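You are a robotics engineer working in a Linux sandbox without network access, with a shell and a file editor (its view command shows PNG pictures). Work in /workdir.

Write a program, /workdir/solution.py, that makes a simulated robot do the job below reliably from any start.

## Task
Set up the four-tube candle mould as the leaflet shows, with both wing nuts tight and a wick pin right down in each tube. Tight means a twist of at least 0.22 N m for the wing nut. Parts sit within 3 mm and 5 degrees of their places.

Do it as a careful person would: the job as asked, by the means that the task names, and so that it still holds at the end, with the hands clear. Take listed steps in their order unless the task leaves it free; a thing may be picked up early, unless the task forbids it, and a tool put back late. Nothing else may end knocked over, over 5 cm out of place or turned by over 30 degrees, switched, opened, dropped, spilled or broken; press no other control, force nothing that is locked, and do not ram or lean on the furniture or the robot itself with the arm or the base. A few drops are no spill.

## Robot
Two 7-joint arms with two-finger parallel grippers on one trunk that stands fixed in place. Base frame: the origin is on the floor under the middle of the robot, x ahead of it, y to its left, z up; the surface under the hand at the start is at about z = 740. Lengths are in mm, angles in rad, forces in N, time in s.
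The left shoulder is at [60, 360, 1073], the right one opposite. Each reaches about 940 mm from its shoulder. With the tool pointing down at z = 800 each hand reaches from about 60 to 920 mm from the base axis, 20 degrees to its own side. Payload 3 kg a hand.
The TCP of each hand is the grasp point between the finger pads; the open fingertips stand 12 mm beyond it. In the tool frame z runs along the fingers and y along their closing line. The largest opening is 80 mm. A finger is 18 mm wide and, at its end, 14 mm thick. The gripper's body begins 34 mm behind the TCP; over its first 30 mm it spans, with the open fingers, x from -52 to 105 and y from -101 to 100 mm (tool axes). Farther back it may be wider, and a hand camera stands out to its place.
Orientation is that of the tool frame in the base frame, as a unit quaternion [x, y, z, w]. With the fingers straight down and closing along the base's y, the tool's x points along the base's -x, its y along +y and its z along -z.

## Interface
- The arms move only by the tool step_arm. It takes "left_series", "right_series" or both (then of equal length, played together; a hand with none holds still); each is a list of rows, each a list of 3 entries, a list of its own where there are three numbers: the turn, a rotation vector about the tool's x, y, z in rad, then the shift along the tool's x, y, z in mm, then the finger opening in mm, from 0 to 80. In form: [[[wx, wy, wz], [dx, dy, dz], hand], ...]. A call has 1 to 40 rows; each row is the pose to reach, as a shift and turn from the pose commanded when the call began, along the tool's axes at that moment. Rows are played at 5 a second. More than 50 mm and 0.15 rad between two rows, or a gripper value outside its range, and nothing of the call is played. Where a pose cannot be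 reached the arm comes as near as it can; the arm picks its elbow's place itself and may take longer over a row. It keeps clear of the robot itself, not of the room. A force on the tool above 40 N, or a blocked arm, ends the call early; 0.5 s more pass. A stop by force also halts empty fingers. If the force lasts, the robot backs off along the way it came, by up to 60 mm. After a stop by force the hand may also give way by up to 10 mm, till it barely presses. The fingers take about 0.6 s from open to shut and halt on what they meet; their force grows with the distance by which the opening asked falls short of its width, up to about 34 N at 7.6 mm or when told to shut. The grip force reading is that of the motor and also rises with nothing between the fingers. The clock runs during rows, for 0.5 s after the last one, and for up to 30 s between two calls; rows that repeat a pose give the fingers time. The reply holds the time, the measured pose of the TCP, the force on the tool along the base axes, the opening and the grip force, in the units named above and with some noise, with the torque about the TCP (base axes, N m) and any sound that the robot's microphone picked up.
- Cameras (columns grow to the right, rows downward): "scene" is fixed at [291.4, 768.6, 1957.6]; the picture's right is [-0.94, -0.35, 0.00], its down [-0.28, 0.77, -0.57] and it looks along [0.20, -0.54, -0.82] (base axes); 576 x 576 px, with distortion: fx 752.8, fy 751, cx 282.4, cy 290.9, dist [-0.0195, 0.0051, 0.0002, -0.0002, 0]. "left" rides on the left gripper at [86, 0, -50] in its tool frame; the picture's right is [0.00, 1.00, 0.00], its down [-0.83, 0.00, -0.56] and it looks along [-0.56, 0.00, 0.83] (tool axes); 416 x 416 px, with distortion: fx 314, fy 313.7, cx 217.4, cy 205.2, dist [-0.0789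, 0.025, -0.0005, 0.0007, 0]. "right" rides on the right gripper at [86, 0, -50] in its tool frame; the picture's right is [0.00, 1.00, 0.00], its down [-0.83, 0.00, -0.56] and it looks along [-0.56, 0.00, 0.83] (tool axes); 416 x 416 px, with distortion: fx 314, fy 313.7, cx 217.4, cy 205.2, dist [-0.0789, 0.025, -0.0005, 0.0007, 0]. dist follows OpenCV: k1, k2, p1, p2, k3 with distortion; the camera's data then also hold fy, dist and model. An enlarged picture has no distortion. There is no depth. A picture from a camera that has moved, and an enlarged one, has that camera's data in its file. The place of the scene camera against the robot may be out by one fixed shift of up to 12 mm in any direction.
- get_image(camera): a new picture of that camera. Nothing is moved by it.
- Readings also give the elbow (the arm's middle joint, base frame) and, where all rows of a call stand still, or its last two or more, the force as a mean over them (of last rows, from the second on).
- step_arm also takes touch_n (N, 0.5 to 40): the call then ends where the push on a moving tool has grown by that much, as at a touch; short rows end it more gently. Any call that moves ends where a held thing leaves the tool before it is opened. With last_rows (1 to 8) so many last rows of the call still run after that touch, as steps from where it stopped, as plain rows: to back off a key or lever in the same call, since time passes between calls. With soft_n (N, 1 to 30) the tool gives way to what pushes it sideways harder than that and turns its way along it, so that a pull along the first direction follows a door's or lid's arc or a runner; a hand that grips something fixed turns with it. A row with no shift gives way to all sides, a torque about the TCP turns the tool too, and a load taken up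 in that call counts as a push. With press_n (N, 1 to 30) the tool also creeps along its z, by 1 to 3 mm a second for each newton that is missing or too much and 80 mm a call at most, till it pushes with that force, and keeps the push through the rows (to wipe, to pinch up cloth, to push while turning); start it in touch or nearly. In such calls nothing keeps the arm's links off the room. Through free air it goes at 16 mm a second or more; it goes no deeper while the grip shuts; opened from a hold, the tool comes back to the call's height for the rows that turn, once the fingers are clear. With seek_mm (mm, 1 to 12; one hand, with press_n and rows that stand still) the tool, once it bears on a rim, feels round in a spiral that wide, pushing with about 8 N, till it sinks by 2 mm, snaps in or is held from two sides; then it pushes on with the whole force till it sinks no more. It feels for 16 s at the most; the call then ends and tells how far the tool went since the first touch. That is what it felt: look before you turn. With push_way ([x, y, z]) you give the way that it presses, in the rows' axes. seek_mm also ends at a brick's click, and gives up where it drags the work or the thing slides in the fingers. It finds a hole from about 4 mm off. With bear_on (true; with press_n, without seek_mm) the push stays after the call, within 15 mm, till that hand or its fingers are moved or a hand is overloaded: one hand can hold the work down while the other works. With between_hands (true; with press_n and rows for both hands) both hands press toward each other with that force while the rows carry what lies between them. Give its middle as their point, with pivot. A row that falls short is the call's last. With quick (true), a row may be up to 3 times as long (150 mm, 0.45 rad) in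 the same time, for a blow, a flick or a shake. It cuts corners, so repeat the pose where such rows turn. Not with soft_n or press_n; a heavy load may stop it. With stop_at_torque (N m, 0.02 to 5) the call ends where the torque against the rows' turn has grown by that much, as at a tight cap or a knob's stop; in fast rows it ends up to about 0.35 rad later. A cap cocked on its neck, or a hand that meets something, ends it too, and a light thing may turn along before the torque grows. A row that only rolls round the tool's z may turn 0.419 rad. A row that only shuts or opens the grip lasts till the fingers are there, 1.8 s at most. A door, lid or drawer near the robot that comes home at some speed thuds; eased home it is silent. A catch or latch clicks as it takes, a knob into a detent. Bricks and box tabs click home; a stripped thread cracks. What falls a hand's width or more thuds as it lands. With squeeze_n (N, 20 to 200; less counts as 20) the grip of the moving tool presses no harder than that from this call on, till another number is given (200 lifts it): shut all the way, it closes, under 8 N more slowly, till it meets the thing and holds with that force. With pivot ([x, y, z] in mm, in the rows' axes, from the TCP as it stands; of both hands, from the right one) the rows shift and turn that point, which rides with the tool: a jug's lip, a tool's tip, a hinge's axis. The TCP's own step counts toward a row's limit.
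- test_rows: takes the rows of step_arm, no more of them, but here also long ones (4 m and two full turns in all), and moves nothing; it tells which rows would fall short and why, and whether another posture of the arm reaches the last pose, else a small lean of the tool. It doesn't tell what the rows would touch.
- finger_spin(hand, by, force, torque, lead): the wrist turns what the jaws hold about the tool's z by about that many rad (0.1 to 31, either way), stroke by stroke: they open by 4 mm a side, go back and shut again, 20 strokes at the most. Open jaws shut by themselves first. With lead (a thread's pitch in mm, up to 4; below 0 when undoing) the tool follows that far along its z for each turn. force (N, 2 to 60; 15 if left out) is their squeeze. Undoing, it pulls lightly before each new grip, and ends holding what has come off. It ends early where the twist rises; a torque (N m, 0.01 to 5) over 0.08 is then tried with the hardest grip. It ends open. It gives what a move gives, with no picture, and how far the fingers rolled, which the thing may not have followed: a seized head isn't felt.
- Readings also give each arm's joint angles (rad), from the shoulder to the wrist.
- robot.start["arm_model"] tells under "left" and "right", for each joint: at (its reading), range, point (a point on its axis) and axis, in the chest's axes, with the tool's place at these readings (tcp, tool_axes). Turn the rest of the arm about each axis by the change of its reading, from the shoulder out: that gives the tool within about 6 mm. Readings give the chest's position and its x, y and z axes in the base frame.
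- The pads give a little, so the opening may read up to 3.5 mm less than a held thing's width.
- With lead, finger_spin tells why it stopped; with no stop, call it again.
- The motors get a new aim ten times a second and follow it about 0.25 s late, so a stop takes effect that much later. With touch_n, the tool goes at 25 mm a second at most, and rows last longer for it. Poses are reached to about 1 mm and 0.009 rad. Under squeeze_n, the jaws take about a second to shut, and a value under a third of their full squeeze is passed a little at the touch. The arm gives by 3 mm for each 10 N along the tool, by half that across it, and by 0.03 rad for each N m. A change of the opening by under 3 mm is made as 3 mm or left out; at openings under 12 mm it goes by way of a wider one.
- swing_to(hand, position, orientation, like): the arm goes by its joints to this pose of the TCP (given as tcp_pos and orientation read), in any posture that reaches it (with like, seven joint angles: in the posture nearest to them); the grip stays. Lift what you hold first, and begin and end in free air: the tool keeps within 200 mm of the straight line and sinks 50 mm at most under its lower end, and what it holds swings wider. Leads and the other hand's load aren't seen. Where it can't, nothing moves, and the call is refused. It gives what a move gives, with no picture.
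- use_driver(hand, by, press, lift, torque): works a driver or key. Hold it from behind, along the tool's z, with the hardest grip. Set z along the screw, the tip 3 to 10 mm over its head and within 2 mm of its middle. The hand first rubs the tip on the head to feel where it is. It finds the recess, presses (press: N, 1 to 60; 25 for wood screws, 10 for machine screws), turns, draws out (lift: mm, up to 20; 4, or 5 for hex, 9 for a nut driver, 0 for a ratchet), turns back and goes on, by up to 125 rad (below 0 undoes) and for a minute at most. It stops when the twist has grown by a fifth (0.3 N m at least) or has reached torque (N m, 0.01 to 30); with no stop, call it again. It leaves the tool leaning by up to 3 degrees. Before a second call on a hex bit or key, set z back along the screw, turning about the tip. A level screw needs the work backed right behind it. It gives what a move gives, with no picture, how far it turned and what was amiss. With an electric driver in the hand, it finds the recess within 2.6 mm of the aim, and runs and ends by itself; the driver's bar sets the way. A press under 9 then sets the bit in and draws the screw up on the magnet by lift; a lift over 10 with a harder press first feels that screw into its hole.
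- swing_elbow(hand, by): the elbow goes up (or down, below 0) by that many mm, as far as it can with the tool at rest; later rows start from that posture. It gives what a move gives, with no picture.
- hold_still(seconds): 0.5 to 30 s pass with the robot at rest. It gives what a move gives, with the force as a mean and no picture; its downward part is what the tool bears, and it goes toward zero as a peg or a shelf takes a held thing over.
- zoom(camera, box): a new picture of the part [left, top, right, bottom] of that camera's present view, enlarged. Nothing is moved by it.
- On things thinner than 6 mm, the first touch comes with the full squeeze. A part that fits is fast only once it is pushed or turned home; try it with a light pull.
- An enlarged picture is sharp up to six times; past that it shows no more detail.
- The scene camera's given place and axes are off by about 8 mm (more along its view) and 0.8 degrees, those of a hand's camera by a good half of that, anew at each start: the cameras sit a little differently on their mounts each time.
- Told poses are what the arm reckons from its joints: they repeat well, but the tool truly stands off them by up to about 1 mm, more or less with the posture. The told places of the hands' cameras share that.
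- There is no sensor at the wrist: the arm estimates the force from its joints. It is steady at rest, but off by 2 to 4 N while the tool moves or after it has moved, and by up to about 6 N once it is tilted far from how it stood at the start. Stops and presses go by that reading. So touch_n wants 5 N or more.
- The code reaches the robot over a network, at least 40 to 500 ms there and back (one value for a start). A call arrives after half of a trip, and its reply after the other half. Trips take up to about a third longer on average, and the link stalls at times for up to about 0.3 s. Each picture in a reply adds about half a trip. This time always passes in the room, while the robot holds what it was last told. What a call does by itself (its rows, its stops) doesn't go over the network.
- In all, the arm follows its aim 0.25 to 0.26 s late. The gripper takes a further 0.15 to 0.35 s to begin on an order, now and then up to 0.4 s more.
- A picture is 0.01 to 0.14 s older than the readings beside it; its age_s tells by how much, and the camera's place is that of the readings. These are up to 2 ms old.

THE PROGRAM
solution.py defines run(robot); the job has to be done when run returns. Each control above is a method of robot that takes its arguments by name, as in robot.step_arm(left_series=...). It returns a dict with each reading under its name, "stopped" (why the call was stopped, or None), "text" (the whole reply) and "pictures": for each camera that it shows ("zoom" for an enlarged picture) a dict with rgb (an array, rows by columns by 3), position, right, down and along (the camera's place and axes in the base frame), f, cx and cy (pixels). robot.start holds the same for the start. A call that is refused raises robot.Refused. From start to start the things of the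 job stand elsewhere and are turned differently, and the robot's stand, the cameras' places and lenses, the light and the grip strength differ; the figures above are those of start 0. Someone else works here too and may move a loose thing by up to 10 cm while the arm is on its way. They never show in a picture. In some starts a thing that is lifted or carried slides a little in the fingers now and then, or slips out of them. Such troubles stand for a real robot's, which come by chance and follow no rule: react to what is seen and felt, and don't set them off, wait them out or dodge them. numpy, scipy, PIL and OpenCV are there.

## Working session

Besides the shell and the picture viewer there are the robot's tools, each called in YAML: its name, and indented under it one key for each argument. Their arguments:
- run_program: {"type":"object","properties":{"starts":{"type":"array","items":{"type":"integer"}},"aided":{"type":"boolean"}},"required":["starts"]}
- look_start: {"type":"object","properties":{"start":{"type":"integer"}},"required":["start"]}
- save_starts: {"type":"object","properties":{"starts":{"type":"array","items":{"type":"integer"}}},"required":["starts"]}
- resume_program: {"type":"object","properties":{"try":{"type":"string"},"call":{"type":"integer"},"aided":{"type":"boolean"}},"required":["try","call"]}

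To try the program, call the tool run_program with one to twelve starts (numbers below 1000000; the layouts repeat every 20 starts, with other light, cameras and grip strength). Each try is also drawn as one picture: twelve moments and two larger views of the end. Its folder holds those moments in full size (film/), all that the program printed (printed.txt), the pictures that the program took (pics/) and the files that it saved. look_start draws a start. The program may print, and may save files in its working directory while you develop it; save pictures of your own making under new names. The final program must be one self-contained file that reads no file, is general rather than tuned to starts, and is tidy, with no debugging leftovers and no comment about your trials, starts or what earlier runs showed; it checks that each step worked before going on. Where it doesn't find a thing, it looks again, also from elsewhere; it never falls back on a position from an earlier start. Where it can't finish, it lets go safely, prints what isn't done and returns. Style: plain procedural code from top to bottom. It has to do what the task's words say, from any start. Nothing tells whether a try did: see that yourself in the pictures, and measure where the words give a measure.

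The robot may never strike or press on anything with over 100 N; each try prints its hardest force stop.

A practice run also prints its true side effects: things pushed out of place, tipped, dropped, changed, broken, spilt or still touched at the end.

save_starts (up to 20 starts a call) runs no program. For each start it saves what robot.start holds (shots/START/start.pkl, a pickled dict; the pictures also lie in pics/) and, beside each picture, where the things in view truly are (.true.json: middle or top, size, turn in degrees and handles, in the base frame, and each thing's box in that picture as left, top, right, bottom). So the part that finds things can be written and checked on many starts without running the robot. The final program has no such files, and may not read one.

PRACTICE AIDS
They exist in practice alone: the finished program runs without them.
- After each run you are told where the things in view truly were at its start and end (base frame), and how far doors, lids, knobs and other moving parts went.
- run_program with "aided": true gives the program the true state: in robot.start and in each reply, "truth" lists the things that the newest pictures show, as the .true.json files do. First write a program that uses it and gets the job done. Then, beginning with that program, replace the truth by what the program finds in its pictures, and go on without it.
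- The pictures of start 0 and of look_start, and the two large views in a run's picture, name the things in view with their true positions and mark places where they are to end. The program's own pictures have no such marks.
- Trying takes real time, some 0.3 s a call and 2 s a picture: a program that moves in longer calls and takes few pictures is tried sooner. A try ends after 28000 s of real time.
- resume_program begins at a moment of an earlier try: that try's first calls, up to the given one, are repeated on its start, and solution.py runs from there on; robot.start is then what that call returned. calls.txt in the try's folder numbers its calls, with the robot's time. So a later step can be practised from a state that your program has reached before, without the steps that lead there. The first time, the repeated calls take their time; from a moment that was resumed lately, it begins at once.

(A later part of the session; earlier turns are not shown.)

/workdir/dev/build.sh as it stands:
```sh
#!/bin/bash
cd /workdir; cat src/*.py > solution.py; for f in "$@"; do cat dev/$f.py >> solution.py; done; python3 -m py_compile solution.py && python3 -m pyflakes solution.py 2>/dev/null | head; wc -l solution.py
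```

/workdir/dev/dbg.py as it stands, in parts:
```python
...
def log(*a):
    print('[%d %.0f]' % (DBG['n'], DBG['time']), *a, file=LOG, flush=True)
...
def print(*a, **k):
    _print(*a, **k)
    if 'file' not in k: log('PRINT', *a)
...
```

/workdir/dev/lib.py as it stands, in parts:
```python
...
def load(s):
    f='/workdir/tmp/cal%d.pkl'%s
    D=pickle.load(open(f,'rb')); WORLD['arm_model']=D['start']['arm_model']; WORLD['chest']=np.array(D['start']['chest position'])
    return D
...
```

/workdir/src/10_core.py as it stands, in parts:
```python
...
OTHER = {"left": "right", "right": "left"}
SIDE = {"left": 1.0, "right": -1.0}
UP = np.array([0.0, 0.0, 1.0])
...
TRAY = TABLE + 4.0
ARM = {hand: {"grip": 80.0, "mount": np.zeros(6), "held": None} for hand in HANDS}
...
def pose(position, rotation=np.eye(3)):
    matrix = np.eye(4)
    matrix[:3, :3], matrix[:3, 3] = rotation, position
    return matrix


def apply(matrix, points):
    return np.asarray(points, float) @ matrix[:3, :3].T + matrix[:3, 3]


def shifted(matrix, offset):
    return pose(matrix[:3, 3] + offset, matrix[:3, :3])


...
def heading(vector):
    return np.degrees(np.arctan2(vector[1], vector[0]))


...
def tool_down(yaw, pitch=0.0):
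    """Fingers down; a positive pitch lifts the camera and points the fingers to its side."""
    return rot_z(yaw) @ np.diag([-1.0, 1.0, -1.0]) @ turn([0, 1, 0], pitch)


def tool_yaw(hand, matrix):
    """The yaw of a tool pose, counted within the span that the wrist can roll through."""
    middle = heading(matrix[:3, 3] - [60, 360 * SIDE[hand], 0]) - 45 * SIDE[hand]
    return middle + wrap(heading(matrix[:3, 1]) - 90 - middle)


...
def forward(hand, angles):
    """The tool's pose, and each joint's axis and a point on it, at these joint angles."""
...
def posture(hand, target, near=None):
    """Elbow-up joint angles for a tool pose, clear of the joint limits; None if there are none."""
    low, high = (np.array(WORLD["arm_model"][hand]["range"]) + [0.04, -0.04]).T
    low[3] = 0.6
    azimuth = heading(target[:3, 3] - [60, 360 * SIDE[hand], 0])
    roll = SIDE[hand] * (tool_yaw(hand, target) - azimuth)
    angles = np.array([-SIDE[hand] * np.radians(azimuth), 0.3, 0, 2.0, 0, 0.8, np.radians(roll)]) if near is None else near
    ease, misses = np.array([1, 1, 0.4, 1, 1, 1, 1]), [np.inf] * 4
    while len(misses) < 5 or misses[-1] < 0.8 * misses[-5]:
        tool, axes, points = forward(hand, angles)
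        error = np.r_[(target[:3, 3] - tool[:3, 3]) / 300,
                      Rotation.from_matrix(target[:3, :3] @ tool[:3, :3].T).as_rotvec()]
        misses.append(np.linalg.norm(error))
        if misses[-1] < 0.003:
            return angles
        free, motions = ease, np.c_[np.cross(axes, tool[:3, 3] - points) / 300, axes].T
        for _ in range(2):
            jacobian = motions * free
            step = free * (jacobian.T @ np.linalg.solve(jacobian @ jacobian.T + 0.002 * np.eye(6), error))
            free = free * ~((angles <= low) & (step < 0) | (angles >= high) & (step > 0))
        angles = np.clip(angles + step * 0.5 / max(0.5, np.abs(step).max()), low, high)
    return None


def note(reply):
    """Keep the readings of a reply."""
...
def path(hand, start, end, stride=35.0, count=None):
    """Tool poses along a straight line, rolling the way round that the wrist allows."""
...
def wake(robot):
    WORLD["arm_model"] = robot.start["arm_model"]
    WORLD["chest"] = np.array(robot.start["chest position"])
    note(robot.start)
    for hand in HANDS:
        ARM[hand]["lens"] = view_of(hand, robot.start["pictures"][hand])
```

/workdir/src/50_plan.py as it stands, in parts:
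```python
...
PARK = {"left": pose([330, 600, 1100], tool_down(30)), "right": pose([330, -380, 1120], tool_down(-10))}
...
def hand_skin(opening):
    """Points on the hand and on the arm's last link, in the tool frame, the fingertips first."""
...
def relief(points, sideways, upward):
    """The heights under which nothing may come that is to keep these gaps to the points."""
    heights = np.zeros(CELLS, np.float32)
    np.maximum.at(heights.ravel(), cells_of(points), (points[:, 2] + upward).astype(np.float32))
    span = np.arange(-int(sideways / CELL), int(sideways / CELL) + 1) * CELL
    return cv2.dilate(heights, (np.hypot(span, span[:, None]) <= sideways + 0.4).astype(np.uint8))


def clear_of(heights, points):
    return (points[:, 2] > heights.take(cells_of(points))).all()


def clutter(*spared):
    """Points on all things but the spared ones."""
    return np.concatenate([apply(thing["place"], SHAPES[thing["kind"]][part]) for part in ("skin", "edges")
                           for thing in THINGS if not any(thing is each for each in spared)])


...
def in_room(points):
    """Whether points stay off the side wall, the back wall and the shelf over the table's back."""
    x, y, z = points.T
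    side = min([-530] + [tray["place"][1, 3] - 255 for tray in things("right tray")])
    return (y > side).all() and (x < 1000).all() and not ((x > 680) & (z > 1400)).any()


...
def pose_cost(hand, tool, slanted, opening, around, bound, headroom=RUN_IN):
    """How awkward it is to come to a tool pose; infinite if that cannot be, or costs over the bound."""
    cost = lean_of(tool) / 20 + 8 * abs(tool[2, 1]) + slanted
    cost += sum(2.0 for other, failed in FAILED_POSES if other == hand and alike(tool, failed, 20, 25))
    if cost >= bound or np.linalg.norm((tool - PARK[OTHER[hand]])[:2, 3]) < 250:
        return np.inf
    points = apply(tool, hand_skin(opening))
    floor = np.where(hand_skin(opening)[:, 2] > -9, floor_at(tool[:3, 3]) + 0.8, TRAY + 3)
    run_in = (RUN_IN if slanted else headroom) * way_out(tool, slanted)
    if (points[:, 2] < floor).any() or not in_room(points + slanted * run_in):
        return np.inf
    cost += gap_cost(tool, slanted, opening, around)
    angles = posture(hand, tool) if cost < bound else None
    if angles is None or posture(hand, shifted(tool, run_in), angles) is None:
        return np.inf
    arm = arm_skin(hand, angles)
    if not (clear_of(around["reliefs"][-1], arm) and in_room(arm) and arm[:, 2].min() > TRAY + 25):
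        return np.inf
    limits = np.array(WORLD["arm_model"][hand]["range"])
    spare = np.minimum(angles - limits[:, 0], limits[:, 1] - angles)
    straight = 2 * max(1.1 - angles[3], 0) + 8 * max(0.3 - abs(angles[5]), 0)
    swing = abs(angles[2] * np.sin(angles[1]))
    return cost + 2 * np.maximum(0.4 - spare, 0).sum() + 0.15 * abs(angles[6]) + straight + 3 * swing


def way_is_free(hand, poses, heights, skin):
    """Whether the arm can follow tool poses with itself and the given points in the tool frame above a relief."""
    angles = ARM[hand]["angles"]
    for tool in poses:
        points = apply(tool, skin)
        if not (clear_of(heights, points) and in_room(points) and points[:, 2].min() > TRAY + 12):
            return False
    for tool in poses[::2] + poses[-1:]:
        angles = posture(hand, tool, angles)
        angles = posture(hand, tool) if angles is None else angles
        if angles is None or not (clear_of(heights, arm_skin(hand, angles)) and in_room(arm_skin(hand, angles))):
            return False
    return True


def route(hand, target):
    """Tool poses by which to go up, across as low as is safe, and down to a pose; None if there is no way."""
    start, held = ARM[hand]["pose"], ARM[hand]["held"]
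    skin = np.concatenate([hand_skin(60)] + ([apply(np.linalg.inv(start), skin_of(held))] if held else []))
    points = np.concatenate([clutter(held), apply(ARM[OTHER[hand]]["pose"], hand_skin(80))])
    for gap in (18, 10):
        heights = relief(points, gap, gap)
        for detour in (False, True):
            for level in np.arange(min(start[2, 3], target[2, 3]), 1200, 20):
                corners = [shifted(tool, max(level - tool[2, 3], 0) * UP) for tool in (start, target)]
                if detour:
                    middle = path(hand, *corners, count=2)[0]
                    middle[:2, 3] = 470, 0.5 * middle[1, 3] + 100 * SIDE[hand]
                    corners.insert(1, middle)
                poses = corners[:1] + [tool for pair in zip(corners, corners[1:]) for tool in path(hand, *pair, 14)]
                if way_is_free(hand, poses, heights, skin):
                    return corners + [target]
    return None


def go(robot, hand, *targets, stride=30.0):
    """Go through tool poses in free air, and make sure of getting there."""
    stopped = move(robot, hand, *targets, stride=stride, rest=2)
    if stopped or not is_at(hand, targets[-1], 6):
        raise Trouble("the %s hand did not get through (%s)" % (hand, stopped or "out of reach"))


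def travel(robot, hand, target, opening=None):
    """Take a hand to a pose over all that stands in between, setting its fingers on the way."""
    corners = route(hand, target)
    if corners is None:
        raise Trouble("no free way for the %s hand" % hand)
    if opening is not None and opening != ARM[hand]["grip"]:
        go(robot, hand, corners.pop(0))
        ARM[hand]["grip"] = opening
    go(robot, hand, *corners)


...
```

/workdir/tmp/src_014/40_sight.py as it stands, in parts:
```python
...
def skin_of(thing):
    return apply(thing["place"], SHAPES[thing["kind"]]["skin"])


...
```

```bash
cd /workdir; export OMP_NUM_THREADS=1 OPENBLAS_NUM_THREADS=1; for s in 5 9 18; do f=$(ls runs/017_start$s/noroute_*.pkl | head -1); echo $f; grep -m1 -B5 "NO ROUTE" runs/017_start$s/log.txt | cut -c1-220;  python3 dev/why_route.py $f | awk 'NR==1 || NR%5==0'; done
```

```text
runs/017_start5/noroute_0182.pkl
[179 439]   let go spacer [524.62 166.33 877.85] F [ 1.9 -1.4  2.8]
[181 442]    posture right [524.5 164.6 932.7] [-1.71 -0.71  2.4   1.61  0.65  0.97 -1.03] [ 0.83  0.57  0.01  1.65  0.09  0.85 -0.72]
[182 442]   fit#65 spacer  [ 0.24  0.82 -0.12] [ 0.21  1.01 -0.  ] sup 0.90 at [524.67 166.54 877.36]
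[182 442] CHECKPOINT nut -125
[182 442] TAKE nut right cost 11.2 lean 12 yaw 75 slanted open 51 [ 367.7  -296.18  763.11] to rest [ 355.87 -228.18  751.99] tip 90
[182 442] NO ROUTE right [ 372.55 -278.11  851.14]
right start [524.5 164.6 932.7] lean 6 yaw 86 [ 0.    0.11 -0.99] target [ 372.55 -278.11  851.14] lean 12 yaw 75 [-0.05 -0.2  -0.98] [-1.71 -0.71  2.4   1.61  0.65  0.97 -1.03]
0 911 ..............................RRRRR
0 1011 .......................RRRRRRRRRRRR
0 1111 ....................RRRRRRRRRRRRRRR
1 851 ..........ccccccccccc.............cc.
1 951 .............................RRRRRRR
1 1051 ........................RRRRRRRRRRRR
1 1151 ......................RRRRRRRRRRRRRR
runs/017_start9/noroute_0205.pkl
[201 578]   let go spacer [482.62  36.48 877.87] F [-0.1 -1.   1.9]
[204 582]   fit#69 spacer  [-3.25  1.3   0.29] [-0.12  0.1  -0.  ] sup 0.80 at [482.4   36.78 877.77]
[204 582] PRINT Setback: the spacer does not sit right
[205 585] hold_still r {'seconds': 1.5} pos [483.4  36.5 931.9] F [-0.8 -0.8 -1.5] M [ 0.36 -0.2  -0.03] open 26.4 | 
[205 585] TAKE spacer left cost 2.5 lean 0 yaw -18  open 32 [482.43  36.81 891.77] to seat
[205 585] NO ROUTE right [ 330. -380. 1120.]
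right start [483.4  36.5 931.9] lean 1 yaw -19 [-0.01 -0.01 -1.  ] target [ 330. -380. 1120.] lean 0 yaw -10 [ 0.  0. -1.] [ 1.11  0.29 -0.36  2.09  0.14  0.79  0.98]
0 992 ...............RRRRRRRRRRRRRRRRRRR
0 1092 .............RRRRRRRRRRRRRRRRRRRR
0 1192 ............RRRRRRRRRRRRRRRRRRRRR
1 1012 ....................RRRRRRRRRRRRRRRR
1 1112 .................RRRRRRRRRRRRRRRRRR
runs/017_start18/noroute_0473.pkl
[469 974]    posture right [ 497.4 -303.7  934. ] [ 0.99 -0.13 -0.88  2.57 -0.14  0.67  0.24] [ 0.12 -0.09  0.    2.57  0.03  0.67  0.11]
[470 974]   fit#140 pin  [ 0.75 -0.34  0.08] [-0.29 -1.07  0.51] sup 0.80 at [ 497.92 -304.54  870.56]
[471 977] step_arm r {'touch_n': 8.0} pos [ 498.3 -305.7  902.3] F [ 0.1  1.8 -0.3] M [-0.15 -0.03  0.19] open 26.8 | 
[473 981]    posture right [ 497.6 -304.9  975.7] [ 0.96 -0.26 -0.85  2.52 -0.23  0.82  0.3 ] [ 0.12 -0.17  0.    2.53  0.03  0.8   0.1 ]
[473 981]   width 11.8
[473 981] NO ROUTE right [ 511.15   31.69 1062.74]
right start [ 497.6 -304.9  975.7] lean 2 yaw -0 [-0.02  0.02 -1.  ] target [ 511.15   31.69 1062.74] lean 1 yaw -16 [-0.02  0.01 -1.  ] [ 0.96 -0.26 -0.85  2.52 -0.23  0.82  0.3 ]
0 1036 RRRRRRR...................
0 1136 RRRRRRRRRRR...............
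1 996 RRRRRRRRRRR................
1 1096 RRRRRRRRRRRRR.............
1 1196 RRRRRRRRRRRRRR............
```

```bash
cd /workdir; export OMP_NUM_THREADS=1 OPENBLAS_NUM_THREADS=1; cat > dev/post.py <<'E'
import sys,re; sys.path.insert(0,'dev')
from lib import *
load(0)
for s in (3,5,9,16,18):
    out=[]
    for l in open('runs/017_start%d/log.txt'%s):
        if 'posture' in l and 'None' not in l:
            h=l.split()[3]; v=[np.array(x.split(),float) for x in re.findall(r'\[([^\]]*)\]',l)]
            e=[forward(h,q)[2][3] for q in v[2:4]]
            out.append((int(v[0][0]),h[0],int(np.linalg.norm(e[0]-e[1])),int(e[0][1]),round(v[2][2],1)))
    print(s,' '.join('%d%s:%d/y%d/%.1f'%o for o in out[::4]))
E
python3 dev/post.py; ls pics | head; ls shots | head -30 | tr '\n' ' '
```

```text
3 87l:79/y258/0.6 192r:40/y-307/-0.4 212r:87/y-222/-1.1 218r:62/y-238/-0.7 326r:56/y-311/-0.7 343r:110/y-216/-0.8 353r:101/y-138/-0.8 463r:121/y-120/-0.9 476r:244/y-88/-0.8 487r:84/y-160/-0.8 495r:182/y-144/-1.5 506r:260/y-134/-1.7 515r:203/y-107/-1.3 523r:194/y-111/-1.4 534r:289/y-102/-1.9 543r:296/y-88/-2.5
5 158r:20/y-283/-0.6 168r:31/y-205/1.9 177r:89/y-123/2.5 189r:207/y-98/1.9 199r:177/y-198/1.6 208r:235/y-60/1.9 222r:2/y-316/0.7 228r:35/y-320/0.6 263r:83/y-359/1.0 299r:78/y-355/1.0 348r:73/y-237/-0.4 358r:99/y-248/0.7 366r:120/y-239/0.9 386r:118/y-244/0.8 422r:113/y-240/0.8 458r:114/y-240/0.8 483r:82/y-230/0.7 497r:38/y-310/0.6 511r:47/y-294/0.6 548r:52/y-257/0.6
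9 237r:63/y-188/-0.6 490r:81/y-215/-0.5 528r:64/y-314/0.7 537r:19/y-340/0.6 548r:97/y-323/0.8 556r:83/y-336/1.1
16 66l:36/y318/0.1 96l:124/y263/-0.9 107l:68/y190/-0.7 115l:95/y146/-0.7 124l:64/y293/-1.1 135l:74/y173/-0.7 201r:58/y-235/-0.6 319r:102/y-252/-1.9 329r:185/y-222/-1.9 351r:190/y-203/-1.7 387r:182/y-206/-1.7 423r:195/y-196/-1.7 435r:247/y-132/-1.7 444r:270/y-75/-1.5 452r:305/y-77/-1.8 463r:313/y-87/-1.8 472r:371/y-57/-1.7 480r:405/y-65/-2.0
18 39l:21/y378/0.3 85l:14/y341/-0.5 115l:69/y328/-0.5 142l:169/y423/-0.7 329r:55/y-234/-1.0 342r:40/y-219/-0.5 378r:38/y-219/-0.5 441r:27/y-322/-1.0 452r:84/y-171/-0.7 460r:46/y-229/-0.7 469r:32/y-385/-0.9
0 1 10 11 12 13 14 15 16 17 18 19 2 3 4 5 6 7 8 9 
```

View /workdir/runs/017_start5/film.png

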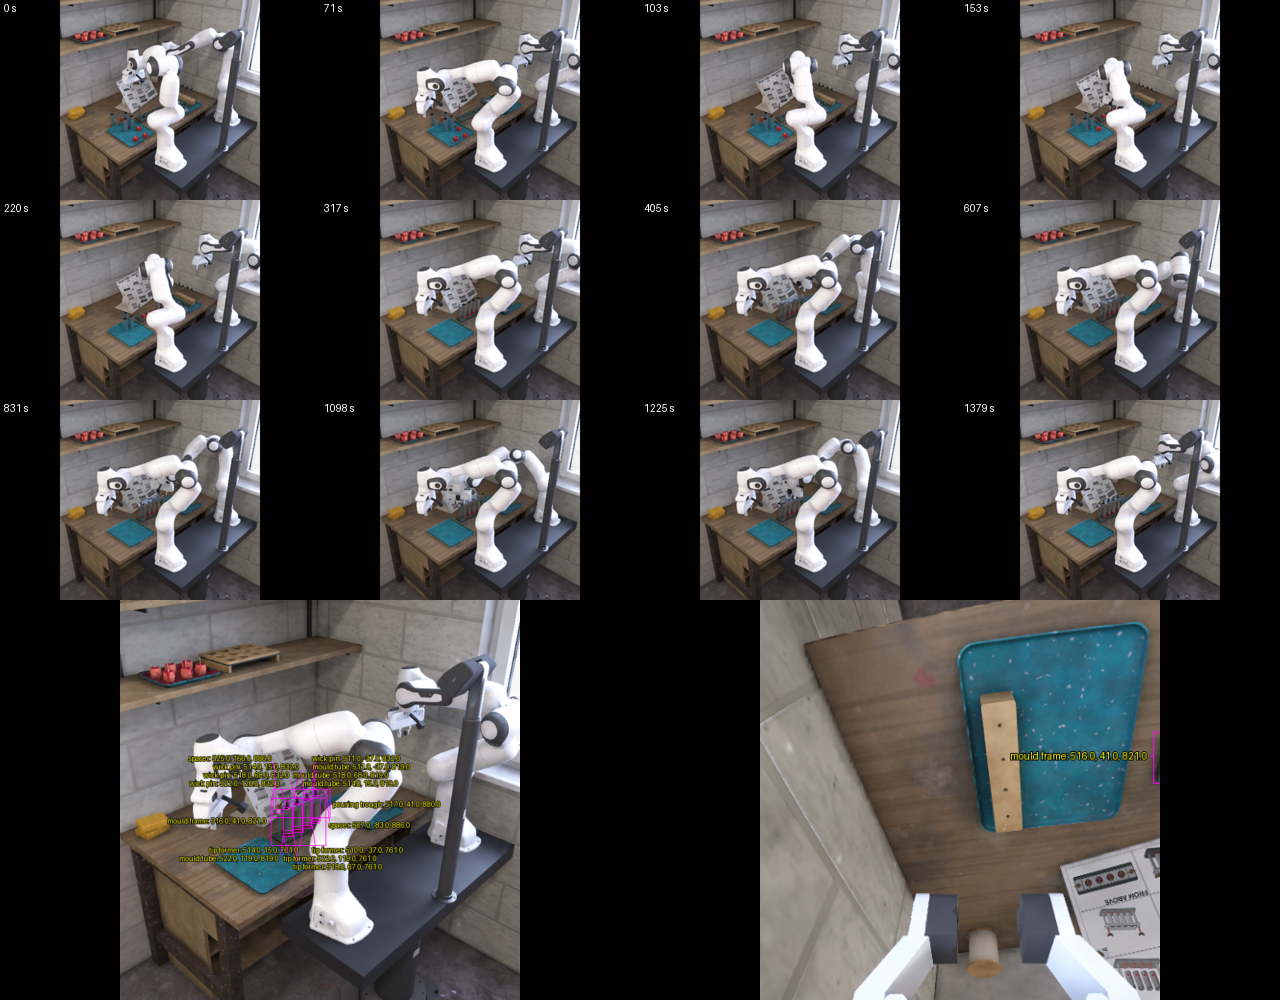

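```bash
cd /workdir; cat > dev/x_swing.py <<'E'

np.set_printoptions(precision=2, suppress=True, linewidth=200)
def run(robot):
    wake(robot); h = 'right'; F = open('log.txt', 'w')
    def show(tag, r):
        note(r); q = posture(h, ARM[h]['pose']); e = [forward(h, a)[2][3] for a in (ARM[h]['angles'], q)]
        print(tag, 't %.1f' % r['time'], r['stopped'], ARM[h]['pose'][:3, 3], ARM[h]['angles'], 'nom', q[[0, 1, 2, 6]], 'elbow off', np.round(e[0] - e[1]), file=F, flush=True)
        if tag in ('elbow0', 'swing0'): print([l for l in r['text'].split('\n') if not l.startswith(('left', 'right_', 'chest'))], file=F)
    def swing(T, like):
        return robot.swing_to(hand=h, position=T[:3, 3].tolist(), orientation=Rotation.from_matrix(T[:3, :3]).as_quat().tolist(), like=[float(a) for a in like])
    cases = [(pose([524, 164, 1000], tool_down(86, 6)), [-1.71, -0.71, 2.4, 1.61, 0.65, 0.97, -1.03]),
             (pose([497, -305, 976], tool_down(0)), [0.96, -0.26, -0.85, 2.52, -0.23, 0.82, 0.3]),
             (pose([483, 36, 1000], tool_down(-19)), [1.11, 0.29, -0.36, 2.09, 0.14, 0.79, 0.98]),
             (pose([600, -100, 1000], tool_down(30)), [1.6, 1.0, -1.7, 2.0, 1.0, 1.2, 0.3])]
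    go(robot, 'left', PARK['left'])
    for k, (T, like) in enumerate(cases):
        try:
            show('swing%d' % k, swing(T, like))
            show('elbow%d' % k, robot.swing_elbow(hand=h, by=300))
            show('elbow again', robot.swing_elbow(hand=h, by=20))
            show('back', swing(T, like))
            show('nominal', swing(T, posture(h, T)))
        except robot.Refused as e: print('refused', e, file=F)
    for T in (pose([450, -330, 1000], tool_down(-80, 12)), pose([600, 150, 1000], tool_down(170, 12)), pose([450, -330, 1000], tool_down(0))):
        try: show('far', swing(T, posture(h, T)))
        except robot.Refused as e: print('refused', e, file=F)
    for T in (pose([600, 150, 1000], tool_down(170, 12)), pose([450, -330, 1000], tool_down(0)), pose([600, 50, 1000], tool_down(-50, 0)), pose([450, -330, 1000], tool_down(0))):
        go(robot, h, T); show('rows', robot.hold_still(seconds=0.5))
E
dev/build.sh x_swing
```

```text
1705 solution.py
```

run_program:
  starts: [4]

```text
start 4: the program ran to its end; ended at 78 s after 34 calls; force stops 0; side effects: none; picture: runs/018_start4/film.png
truly, at the start (base frame, mm): mould frame middle [480.0, 19.0, 821.0], turned -40.0 degrees; tip former middle [333.0, 373.0, 759.0], turned -88.0 degrees; mould tube middle [486.0, 352.0, 799.0], turned -32.0 degrees; wick pin middle [396.0, -353.0, 826.0], turned -90.0 degrees; tip former middle [369.0, 294.0, 759.0], turned -17.0 degrees; mould tube middle [475.0, 292.0, 799.0], turned -88.0 degrees; wick pin middle [448.0, -354.0, 826.0], turned -90.0 degrees; tip former middle [394.0, 411.0, 759.0], turned 82.0 degrees; mould tube middle [546.0, 356.0, 799.0], turned -133.0 degrees; wick pin middle [498.0, -352.0, 826.0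], turned -90.0 degrees; tip former middle [495.0, 419.0, 759.0], turned 138.0 degrees; mould tube middle [545.0, 294.0, 799.0], turned -88.0 degrees; wick pin middle [552.0, -354.0, 826.0], turned -90.0 degrees; pouring trough middle [453.0, -207.0, 756.0], turned 0.0 degrees; spacer middle [503.0, -283.0, 752.0], turned -90.0 degrees; spacer middle [555.0, -271.0, 752.0], turned 38.0 degrees
truly, at the end (base frame, mm): mould frame middle [480.0, 19.0, 821.0], turned -40.0 degrees; tip former middle [333.0, 373.0, 759.0], turned -88.0 degrees; mould tube middle [486.0, 352.0, 799.0], turned -32.0 degrees; wick pin middle [396.0, -353.0, 826.0], turned -90.0 degrees; tip former middle [369.0, 294.0, 759.0], turned -17.0 degrees; mould tube middle [475.0, 292.0, 799.0], turned -88.0 degrees; wick pin middle [448.0, -354.0, 826.0], turned -90.0 degrees; tip former middle [394.0, 411.0, 759.0], turned 82.0 degrees; mould tube middle [546.0, 356.0, 799.0], turned -133.0 degrees; wick pin middle [498.0, -352.0, 826.0], turned -90.0 degrees; tip former middle [495.0, 419.0, 759.0], turned 138.0 degrees; mould tube middle [545.0, 294.0, 799.0], turned -88.0 degrees; wick pin middle [552.0, -354.0, 826.0], turned -90.0 degrees; pouring trough middle [453.0, -207.0, 756.0], turned 0.0 degrees; spacer middle [503.0, -283.0, 752.0], turned -90.0 degrees; spacer middle [555.0, -271.0, 752.0], turned 38.0 degrees
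```

```bash
cd /workdir; cat runs/018_start4/log.txt | cut -c1-330
```

```text
swing0 t 7.9 None [ 524.3  164.1 1000. ] [-1.68 -0.78  2.28  1.37  0.5   1.33 -0.92] nom [ 0.86  0.59 -0.   -0.62] elbow off [-69.  65. -28.]
['time: 7.9']
elbow0 t 9.4 None [524.4 164.1 999.9] [-2.04 -0.61  2.83  1.39  0.12  1.25 -0.72] nom [ 0.86  0.59 -0.   -0.62] elbow off [-24.  21.  -3.]
['time: 9.4', 'right hand out of reach, approached as far as the arm can: row 1']
elbow again t 10.3 None [524.3 164.1 999.7] [-2.04 -0.61  2.83  1.39  0.12  1.25 -0.72] nom [ 0.86  0.59 -0.   -0.62] elbow off [-24.  21.  -3.]
back t 12.0 None [523.9 163.9 999.5] [-1.69 -0.77  2.29  1.37  0.5   1.33 -0.91] nom [ 0.86  0.59 -0.   -0.62] elbow off [-67.  64. -28.]
nominal t 17.1 None [524.3 164.3 999.9] [ 0.84  0.59  0.03  1.39 -0.08  1.25 -0.61] nom [ 0.86  0.59 -0.   -0.62] elbow off [ 2. -2.  0.]
swing1 t 19.7 None [ 496.5 -305.1  975.4] [ 0.9  -0.25 -0.78  2.54 -0.25  0.79  0.31] nom [ 0.12 -0.18  0.    0.12] elbow off [  8. -57.  -5.]
elbow1 t 20.6 None [ 496.8 -304.8  975.5] [ 0.9  -0.25 -0.78  2.54 -0.25  0.8   0.31] nom [ 0.13 -0.18 -0.    0.13] elbow off [  8. -56.  -5.]
elbow again t 21.4 None [ 496.8 -304.9  975.5] [ 0.9  -0.25 -0.78  2.54 -0.25  0.8   0.31] nom [ 0.13 -0.18 -0.    0.13] elbow off [  8. -56.  -5.]
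back t 22.2 None [ 496.8 -304.9  975.5] [ 0.9  -0.25 -0.78  2.54 -0.25  0.8   0.31] nom [ 0.13 -0.18 -0.    0.13] elbow off [  8. -56.  -5.]
nominal t 24.2 None [ 496.9 -305.4  975.8] [ 0.12 -0.18  0.01  2.54  0.    0.78  0.13] nom [ 0.12 -0.18 -0.    0.13] elbow off [-0.  0.  0.]
swing2 t 26.7 None [ 483.2   36.5 1000.4] [ 1.04  0.18 -0.3   2.04  0.07  0.93  1.04] nom [0.75 0.17 0.   1.08] elbow off [-10.  10.  -0.]
elbow2 t 27.5 None [ 483.4   36.1 1000.4] [ 1.04  0.18 -0.3   2.04  0.07  0.93  1.04] nom [0.75 0.17 0.   1.08] elbow off [-10.  10.  -0.]
elbow again t 28.4 None [ 483.4   36.1 1000.4] [ 1.04  0.18 -0.3   2.04  0.07  0.93  1.04] nom [0.75 0.17 0.   1.08] elbow off [-10.  10.  -0.]
back t 29.2 None [ 483.4   36.1 1000.3] [ 1.04  0.18 -0.3   2.04  0.07  0.93  1.04] nom [0.75 0.17 0.   1.08] elbow off [-10.  10.  -0.]
nominal t 30.4 None [ 483.5   35.6 1000.4] [ 0.81  0.17 -0.06  2.04  0.02  0.93  1.07] nom [0.75 0.17 0.   1.08] elbow off [-2.  2. -0.]
swing3 t 33.6 None [599.9 -99.9 999.9] [ 1.62  0.77 -1.4   1.91  0.82  1.22 -0.6 ] nom [ 0.45  0.23  0.   -0.08] elbow off [-66. 169. -73.]
elbow3 t 35.2 None [ 600.   -99.7 1000.8] [ 1.24  0.33 -0.85  1.95  0.29  0.99 -0.27] nom [ 0.45  0.23  0.   -0.08] elbow off [-27.  60.  -8.]
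elbow again t 36.3 None [ 600.   -99.8 1000.4] [ 1.05  0.28 -0.64  1.96  0.2   0.97 -0.21] nom [ 0.45  0.23  0.   -0.08] elbow off [-18.  40.  -4.]
back t 38.4 None [599.8 -99.9 999.5] [ 1.62  0.77 -1.4   1.91  0.82  1.21 -0.6 ] nom [ 0.45  0.23  0.   -0.08] elbow off [-66. 169. -73.]
nominal t 41.5 None [600.  -99.9 999.6] [ 0.45  0.23 -0.    1.97  0.    0.95 -0.08] nom [ 0.45  0.23  0.   -0.08] elbow off [-0.  0.  0.]
far t 44.0 None [ 449.5 -330.2  999.6] [-0.01 -0.36  0.01  2.65  0.27  0.91  1.22] nom [-0.   -0.36  0.    1.23] elbow off [0. 1. 0.]
far t 49.2 None [599.9 150.1 999.6] [ 0.77  0.61  0.03  1.41 -0.22  1.01 -2.07] nom [ 0.8   0.61 -0.01 -2.09] elbow off [ 3. -3.  0.]
far t 52.8 None [ 449.7 -330.   999.7] [ 0.08 -0.38 -0.01  2.67 -0.    0.86  0.08] nom [ 0.08 -0.38 -0.    0.08] elbow off [ 0. -1.  0.]
rows t 60.5 None [ 599.4  150.3 1000.9] [ 0.52  0.64  0.36  1.4  -0.45  1.06 -1.95] nom [ 0.8   0.61 -0.01 -2.08] elbow off [ 29. -27.  -5.]
rows t 68.1 None [ 450.8 -330.  1000.9] [ 0.06 -0.38  0.02  2.67  0.01  0.85  0.07] nom [ 0.08 -0.38 -0.    0.08] elbow off [1. 2. 0.]
rows t 72.9 None [600.2  49.8 999.3] [ 0.4   0.48  0.3   1.61 -0.16  1.07  1.62] nom [ 0.65  0.46 -0.    1.52] elbow off [ 18. -23.  -2.]
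rows t 77.8 None [ 450.3 -330.   999.6] [ 0.05 -0.38  0.02  2.67  0.02  0.85  0.07] nom [ 0.07 -0.38  0.    0.07] elbow off [0. 3. 0.]
```

```bash
cd /workdir; export OMP_NUM_THREADS=1 OPENBLAS_NUM_THREADS=1; cat > dev/ed.py <<'E'
def sub(f,a,b,n=1):
    f='/workdir/'+f; s=open(f).read(); assert s.count(a)>=1,(f,a); open(f,'w').write(s.replace(a,b) if n==0 else s.replace(a,b,n))
E
python3 - <<'E'
import sys; sys.path.insert(0,'dev')
from ed import sub
f='src/10_core.py'
sub(f,'''def tool_yaw(hand, matrix):
    """The yaw of a tool pose, counted within the span that the wrist can roll through."""
    middle = heading(matrix[:3, 3] - [60, 360 * SIDE[hand], 0]) - 45 * SIDE[hand]
    return''','''def middle_yaw(hand, matrix):
    """The yaw at which the wrist is in the middle of its roll, at the place of a tool pose."""
    return heading(matrix[:3, 3] - [60, 360 * SIDE[hand], 0]) - 45 * SIDE[hand]


def tool_yaw(hand, matrix):
    """The yaw of a tool pose, counted within the span that the wrist can roll through."""
    middle = middle_yaw(hand, matrix)
    return''')
sub(f,'''    azimuth = heading(target[:3, 3] - [60, 360 * SIDE[hand], 0])
''','''    azimuth = middle_yaw(hand, target) + 45 * SIDE[hand]
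''')
f='src/50_plan.py'
sub(f,'''    if cost >= bound or np.linalg.norm((tool - PARK[OTHER[hand]])[:2, 3]) < 250:
        return np.inf
''','''    crowded = np.linalg.norm((tool - PARK[OTHER[hand]])[:2, 3]) < 250
    if cost >= bound or crowded or abs(tool_yaw(hand, tool) - middle_yaw(hand, tool)) > 157:
        return np.inf
''')
sub(f,'''    straight = 2 *''','''    if spare[6] < 0.1:
        return np.inf
    straight = 2 *''')
sub(f,'''        angles = posture(hand, tool) if angles is None else angles
''','')
sub(f,'''def route(hand, target):
    """Tool poses by which to go up, across as low as is safe, and down to a pose; None if there is no way."""
    start, held = ARM[hand]["pose"], ARM[hand]["held"]
    skin = np.concatenate([hand_skin(60)] + ([apply(np.linalg.inv(start), skin_of(held))] if held else []))
    points = np.concatenate([clutter(held), apply(ARM[OTHER[hand]]["pose"], hand_skin(80))])
''','''def traffic(hand):
    """Points on a hand and on what it holds, in the tool frame, and points on all that these have to pass."""
    held = ARM[hand]["held"]
    load = [apply(np.linalg.inv(ARM[hand]["pose"]), skin_of(held))] if held else []
    return (np.concatenate([hand_skin(60)] + load),
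            np.concatenate([clutter(held), apply(ARM[OTHER[hand]]["pose"], hand_skin(80))]))


def route(hand, target):
    """Tool poses by which to go up, across as low as is safe, and down to a pose; None if there is no way."""
    start, (skin, points) = ARM[hand]["pose"], traffic(hand)
''')
sub(f,'''def travel(robot, hand, target, opening=None):
    """Take a hand to a pose over all that stands in between, setting its fingers on the way."""
''','''def centre_elbow(robot, hand):
    """Bring back an elbow that has wandered sideways, with the hand high enough for the swing that this takes."""
    skin, points = traffic(hand)
    heights = relief(points, 30, 30)
    for rise in range(0, 300, 25):
        above = shifted(ARM[hand]["pose"], rise * UP)
        now, wanted = posture(hand, above, ARM[hand]["angles"]), posture(hand, above)
        if now is None or wanted is None or np.abs(now - wanted).max() < 0.3:
            return
        swept = np.concatenate([apply(forward(hand, angles)[0], skin) for angles in np.linspace(now, wanted, 20)])
        if clear_of(heights, swept) and in_room(swept) and swept[:, 2].min() > TRAY + 30:
            if rise:
                go(robot, hand, above)
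            note(robot.swing_to(hand=hand, position=above[:3, 3].tolist(), like=wanted.tolist(),
                                orientation=Rotation.from_matrix(above[:3, :3]).as_quat().tolist()))
            return


def travel(robot, hand, target, opening=None):
    """Take a hand to a pose over all that stands in between, setting its fingers on the way."""
    centre_elbow(robot, hand)
''')
E
cat > /tmp/t.py <<'E'
import sys; sys.path.insert(0,'dev')
from lib import *
load(0)
for T,q in [(pose([497, -305, 976], tool_down(0)), [0.96, -0.26, -0.85, 2.52, -0.23, 0.82, 0.3]),(pose([600,150,1000],tool_down(170,12)),[ 0.52,0.64,0.36,1.4,-0.45,1.06,-1.95]),(pose([600, -100, 1000], tool_down(30)), [1.62,0.77,-1.4,1.91,0.82,1.22,-0.6]),(pose([524, 164, 1000], tool_down(86, 6)), [-1.71, -0.71, 2.4, 1.61, 0.65, 0.97, -1.03])]:
    a=posture('right',T,np.array(q)); b=posture('right',T); P=np.array([forward('right',x)[0][:3,3]-T[:3,3] for x in np.linspace(a,b,20)]); print(P.min(0),P.max(0))
E
python3 /tmp/t.py; for s in 3 5 9; do echo "== $s"; grep -v "posture\|     M \|STROKE\|stop_at" runs/017_start$s/log.txt | grep -B5 -A3 "Setback: the" | cut -c1-200; done
```

```text
[-0.01 -1.   -0.  ] [ 1.83  0.15 11.03]
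[-1.54 -0.14 -5.82] [-0.01  0.01  0.  ]
[-17.07 -37.58 -96.91] [-0.   -0.    0.01]
[-87.54 -79.75  -0.  ] [ 27.84  28.29 418.7 ]
== 3
[185 458]   fit#65 spacer  [0.11 0.65 0.04] [-0.06  0.56 -0.  ] sup 0.87 at [531.99 113.89 877.2 ]
[185 458] CHECKPOINT nut -125
[185 458] TAKE nut right cost 13.1 lean 0 yaw -60  open 32 [ 421.06 -328.8   765.5 ] to rest [ 414.   -279.35  751.99] tip 90
[188 495]   fit#66 nut  [ 0.8   1.23 -0.33] [ 5.31 -1.87 -1.23] sup 0.74 at [ 442.16 -339.74  752.09]
[189 497] step_arm r {'touch_n': 8.0} pos [ 421.9 -328.5  766.1] F [0.9 2.6 0.7] M [-0.1  -0.01  0.01] open 32.1 | 
[192 502] PRINT Setback: the fingers did not get hold of the nut
[193 504] hold_still r {'seconds': 1.5} pos [ 422.  -328.6  792.8] F [1.4 2.8 0.8] M [-0.07  0.1  -0.19] open 31.7 | 
[196 510] NO ROUTE right [ 397.6  -403.2  1070.01]
[196 510] NO ROUTE right [ 442.21 -356.67 1076.67]
== 5
[184 507] NO ROUTE right [ 349.28 -277.21  849.14]
[184 507] PRINT Setback: no free way for the right hand
[185 539] hold_still r {'seconds': 1.5} pos [524.5 164.6 932.6] F [ 1.1 -0.3  0.9] M [ 0.05 -0.11  0.06] open 25.8 | 
[185 539] TAKE nut right cost 15.0 lean 12 yaw -105 slanted open 51 [ 365.91 -299.75  759.11] to rest [ 453.87 -232.18  751.99] tip 90
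[190 580]   fit#66 nut  [-1.67  0.22 -0.66] [  4.53 -14.44  -0.86] sup 0.85 at [ 372.14 -309.11  752.03]
[191 582] PRINT Setback: the nut is no longer where it was seen
[192 584] hold_still r {'seconds': 1.5} pos [ 370.4 -281.3  847. ] F [ 1.1 -2.6 -1.2] M [ 0.27  0.09 -0.15] open 50.8 | 
[192 584] TAKE nut right cost 27.6 lean 12 yaw -45 slanted open 54 [ 365.32 -293.94  759.11] to rest [ 352.29 -214.29  752.02] tip 90
[196 612]   fit#67 nut  [-0.34 -0.39 -0.1 ] [ 0.14  0.21 -0.82] sup 0.84 at [ 371.68 -309.56  751.89]
--
[520 1249]   fit#150 pin held [-0.31 -0.23  0.42] [-0.05 -1.26 -0.79] sup 0.56 at [ 518.32   67.86 1007.03]
[520 1249]   fit#151 frame  [ 0.16  0.04 -0.09] [0.   0.   0.01] sup 0.76 at [516.38  40.81 740.47]
[521 1258] step_arm r {'touch_n': 7.0} pos [517.7  66.5 908.4] F [0.3 0.5 2.9] M [ 0.07 -0.08  0.05] open 11.8 | stopped in row 36 (right hand): touch
[521 1258]   let go pin [517.9   66.54 876.51] F [0.3 0.5 2.9]
[524 1261]   fit#152 pin  [-0.85 -0.68 -0.53] [ 0.36  0.56 12.73] sup 0.72 at [517.54  66.15 877.13]
[524 1261] PRINT Setback: the pin does not sit right
[525 1263] hold_still r {'seconds': 1.5} pos [517.7  66.5 944.7] F [ 1.1 -0.3 -2.2] M [ 0.05  0.01 -0.05] open 21.8 | 
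[525 1263] TAKE pin left cost 1.4 lean 1 yaw -81  open 27 [517.86  65.99 908.13] to seat
[529 1275]   fit#153 pin  [ 0.28 -0.51 -0.09] [-0.52 -0.16  0.  ] sup 0.76 at [517.76  65.86 877.04]
--
[551 1324]   fit#162 pin held [0.05 0.12 0.28] [-0.19  0.31  0.1 ] sup 0.64 at [ 522.01  118.58 1007.17]
[551 1324]   fit#163 frame  [-0.07 -0.3  -0.35] [ 0.    0.   -0.03] sup 0.74 at [516.22  40.69 740.09]
[552 1332] step_arm r {'touch_n': 7.0} pos [521.4 119.2 908.7] F [ 1.5 -1.8  1.3] M [0.17 0.15 0.02] open 11.8 | stopped in row 36 (right hand): touch
[552 1332]   let go pin [521.41 119.16 876.97] F [ 1.5 -1.8  1.3]
[555 1335]   fit#164 pin  [-0.72  0.52  0.09] [ 0.27  0.49 -6.43] sup 0.68 at [521.37 118.79 877.37]
[555 1335] PRINT Setback: the pin does not sit right
[556 1338] hold_still r {'seconds': 1.5} pos [522.4 118.8 945.8] F [-0.4 -0.7 -0.5] M [ 0.14 -0.19 -0.05] open 21.8 | 
[556 1338] TAKE pin left cost 0.9 lean 1 yaw -101  open 27 [521.63 118.63 908.37] to seat
[560 1350]   fit#165 pin  [-0.1  -0.55 -0.32] [-0.74 -0.11  0.43] sup 0.71 at [521.22 118.56 877.05]
== 9
[199 569]   fit#68 frame  [ 3.07 -1.27  0.19] [0.   0.   0.01] sup 0.59 at [604.35  -3.74 740.27]
[200 572] step_arm r {'touch_n': 7.0} pos [486.7  36.3 917.7] F [-0.1 -1.5  0.7] M [ 0.31 -0.16 -0.15] open 16.5 | stopped in row 8 (right hand): touch
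[201 578] step_arm r {'press_n': 10, 'seek_mm': 2.5} pos [483.2  36.5 892. ] F [-0.1 -1.   1.9] M [ 0.25 -0.15 -0.06] open 16.5 | the right tool went since the first touch: [-3.6, 0.3, -25.6] stopped 
[201 578]   let go spacer [482.62  36.48 877.87] F [-0.1 -1.   1.9]
[204 582]   fit#69 spacer  [-3.25  1.3   0.29] [-0.12  0.1  -0.  ] sup 0.80 at [482.4   36.78 877.77]
[204 582] PRINT Setback: the spacer does not sit right
[205 585] hold_still r {'seconds': 1.5} pos [483.4  36.5 931.9] F [-0.8 -0.8 -1.5] M [ 0.36 -0.2  -0.03] open 26.4 | 
[205 585] TAKE spacer left cost 2.5 lean 0 yaw -18  open 32 [482.43  36.81 891.77] to seat
[205 585] NO ROUTE right [ 330. -380. 1120.]
```

```bash
cd /workdir; cat dev/fm.py; python3 - <<'E'
import cv2,numpy as np
fs=['runs/017_start9/fits/%03d.jpg'%k for k in (66,68,69)]+['runs/017_start3/fits/066.jpg']+['runs/017_start5/fits/%03d.jpg'%k for k in (66,150,152,164)]
ims=[cv2.resize(cv2.imread(f),(400,400),interpolation=cv2.INTER_AREA) for f in fs]
cv2.imwrite('tmp/a.png',np.vstack([np.hstack(ims[:4]),np.hstack(ims[4:])]))
E
sed -n '/^\[19[0-2] /p' runs/017_start3/log.txt | cut -c1-200; sed -n '188,194p' runs/017_start3/calls.txt | cut -c1-200; grep -v "posture\|     M \|STROKE\|stop_at" runs/017_start3/log.txt | grep -A22 "Setback: the f" | tail -18 | cut -c1-200
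```

```text
import sys,cv2,glob,numpy as np
sys.path.insert(0,'/workdir/dev')
run=glob.glob('/workdir/runs/%s'%sys.argv[1])[0]; cols=int(sys.argv[2]); size=int(sys.argv[3]); ims=[]
for a in sys.argv[4:]:
    for k in (range(int(a.split('-')[0]),int(a.split('-')[1])+1) if '-' in a else [int(a)]):
        im=cv2.imread('%s/fits/%03d.jpg'%(run,k))
        if im is None: continue
        im=cv2.resize(im,(size,size),interpolation=cv2.INTER_AREA); cv2.putText(im,str(k),(4,18),0,0.6,(0,255,255),2); ims.append(im)
while len(ims)%cols: ims.append(ims[0]*0)
cv2.imwrite('/workdir/tmp/a.png',np.vstack([np.hstack(ims[i:i+cols]) for i in range(0,len(ims),cols)]))
[192 502]    posture right [ 421.9 -328.5  792.9] [ 0.59  0.21 -0.38  2.79  0.49  0.17  0.8 ] [0.09 0.19 0.   2.82 0.01 0.14 1.15]
[192 502] PRINT Setback: the fingers did not get hold of the nut
188 494.9 s zoom
189 497.4 s step_arm
190 498.8 s step_arm
191 500.1 s step_arm
192 501.6 s step_arm
193 503.9 s hold_still
194 505.8 s step_arm
[196 510] NO ROUTE right [ 290.51 -395.53 1041.26]
[196 510] NO ROUTE right [ 341.16 -311.19 1062.83]
[196 510] NO ROUTE right [ 431.7  -325.63 1076.56]
[196 510] search nut 1 [([417, -350, 752], 90)]
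[196 510] TAKE nut right cost 4.6 lean 12 yaw -90  open 55 [ 477.42 -331.6   767.34] to seat
[199 522]   fit#67 nut  [0.46 1.04 0.1 ] [0.   0.   0.25] sup 0.87 at [ 477.88 -332.11  744.1 ]
[200 525] step_arm r {'touch_n': 8.0} pos [ 478.3 -330.6  767.3] F [0.5 3.  0. ] M [-0.3  0.   0.1] open 55.0 | 
[202 528]   width 41.2
[205 537]   fit#68 nut held [-0.44  0.1   0.42] [-0.17 -0.36  0.1 ] sup 0.82 at [ 578.65 -131.92  934.06]
[205 537]   fit#69 frame  [0.89 0.18 0.14] [ 0.    0.   -0.01] sup 0.73 at [556.05  -9.4  740.1 ]
[207 539]   fit#70 nut held [ 0.05 -0.18 -0.52] [ 0.11 -0.02  0.16] sup 0.83 at [ 579.22 -132.41  912.03]
[207 539]   fit#71 frame  [ 0.14 -0.25  0.65] [0. 0. 0.] sup 0.70 at [556.19  -9.65 740.75]
[208 543] step_arm r {'touch_n': 7.0} pos [ 579.4 -133.9  925.6] F [ 1.   2.3 -0.4] M [-0.1   0.19  0.13] open 41.2 | stopped in row 11 (right hand): touch
[209 548] step_arm r {'press_n': 5} pos [ 577.7 -130.8  925.1] F [-6.5 -1.5  6. ] M [ 0.1  -0.1  -0.05] open 41.2 | 
[210 550] step_arm r {'touch_n': 7.0} pos [ 577.4 -130.9  925. ] F [-1.  -0.4  0.4] M [ 0.18 -0.09 -0.02] open 41.2 | stopped in row 7 (right hand): touch
[210 550]   let go nut [ 578.36 -132.26  901.82] F [-1.  -0.4  0.4]
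[215 559]   fit#72 nut  [ 0.22 -0.15 -1.18] [  0.     0.   -11.38] sup 0.88 at [ 578.6  -132.35  900.64]
[215 559]   fit#73 nut  [ 0.04  0.02 -0.07] [ 0.    0.   -0.04] sup 0.88 at [ 578.64 -132.33  900.57]
```

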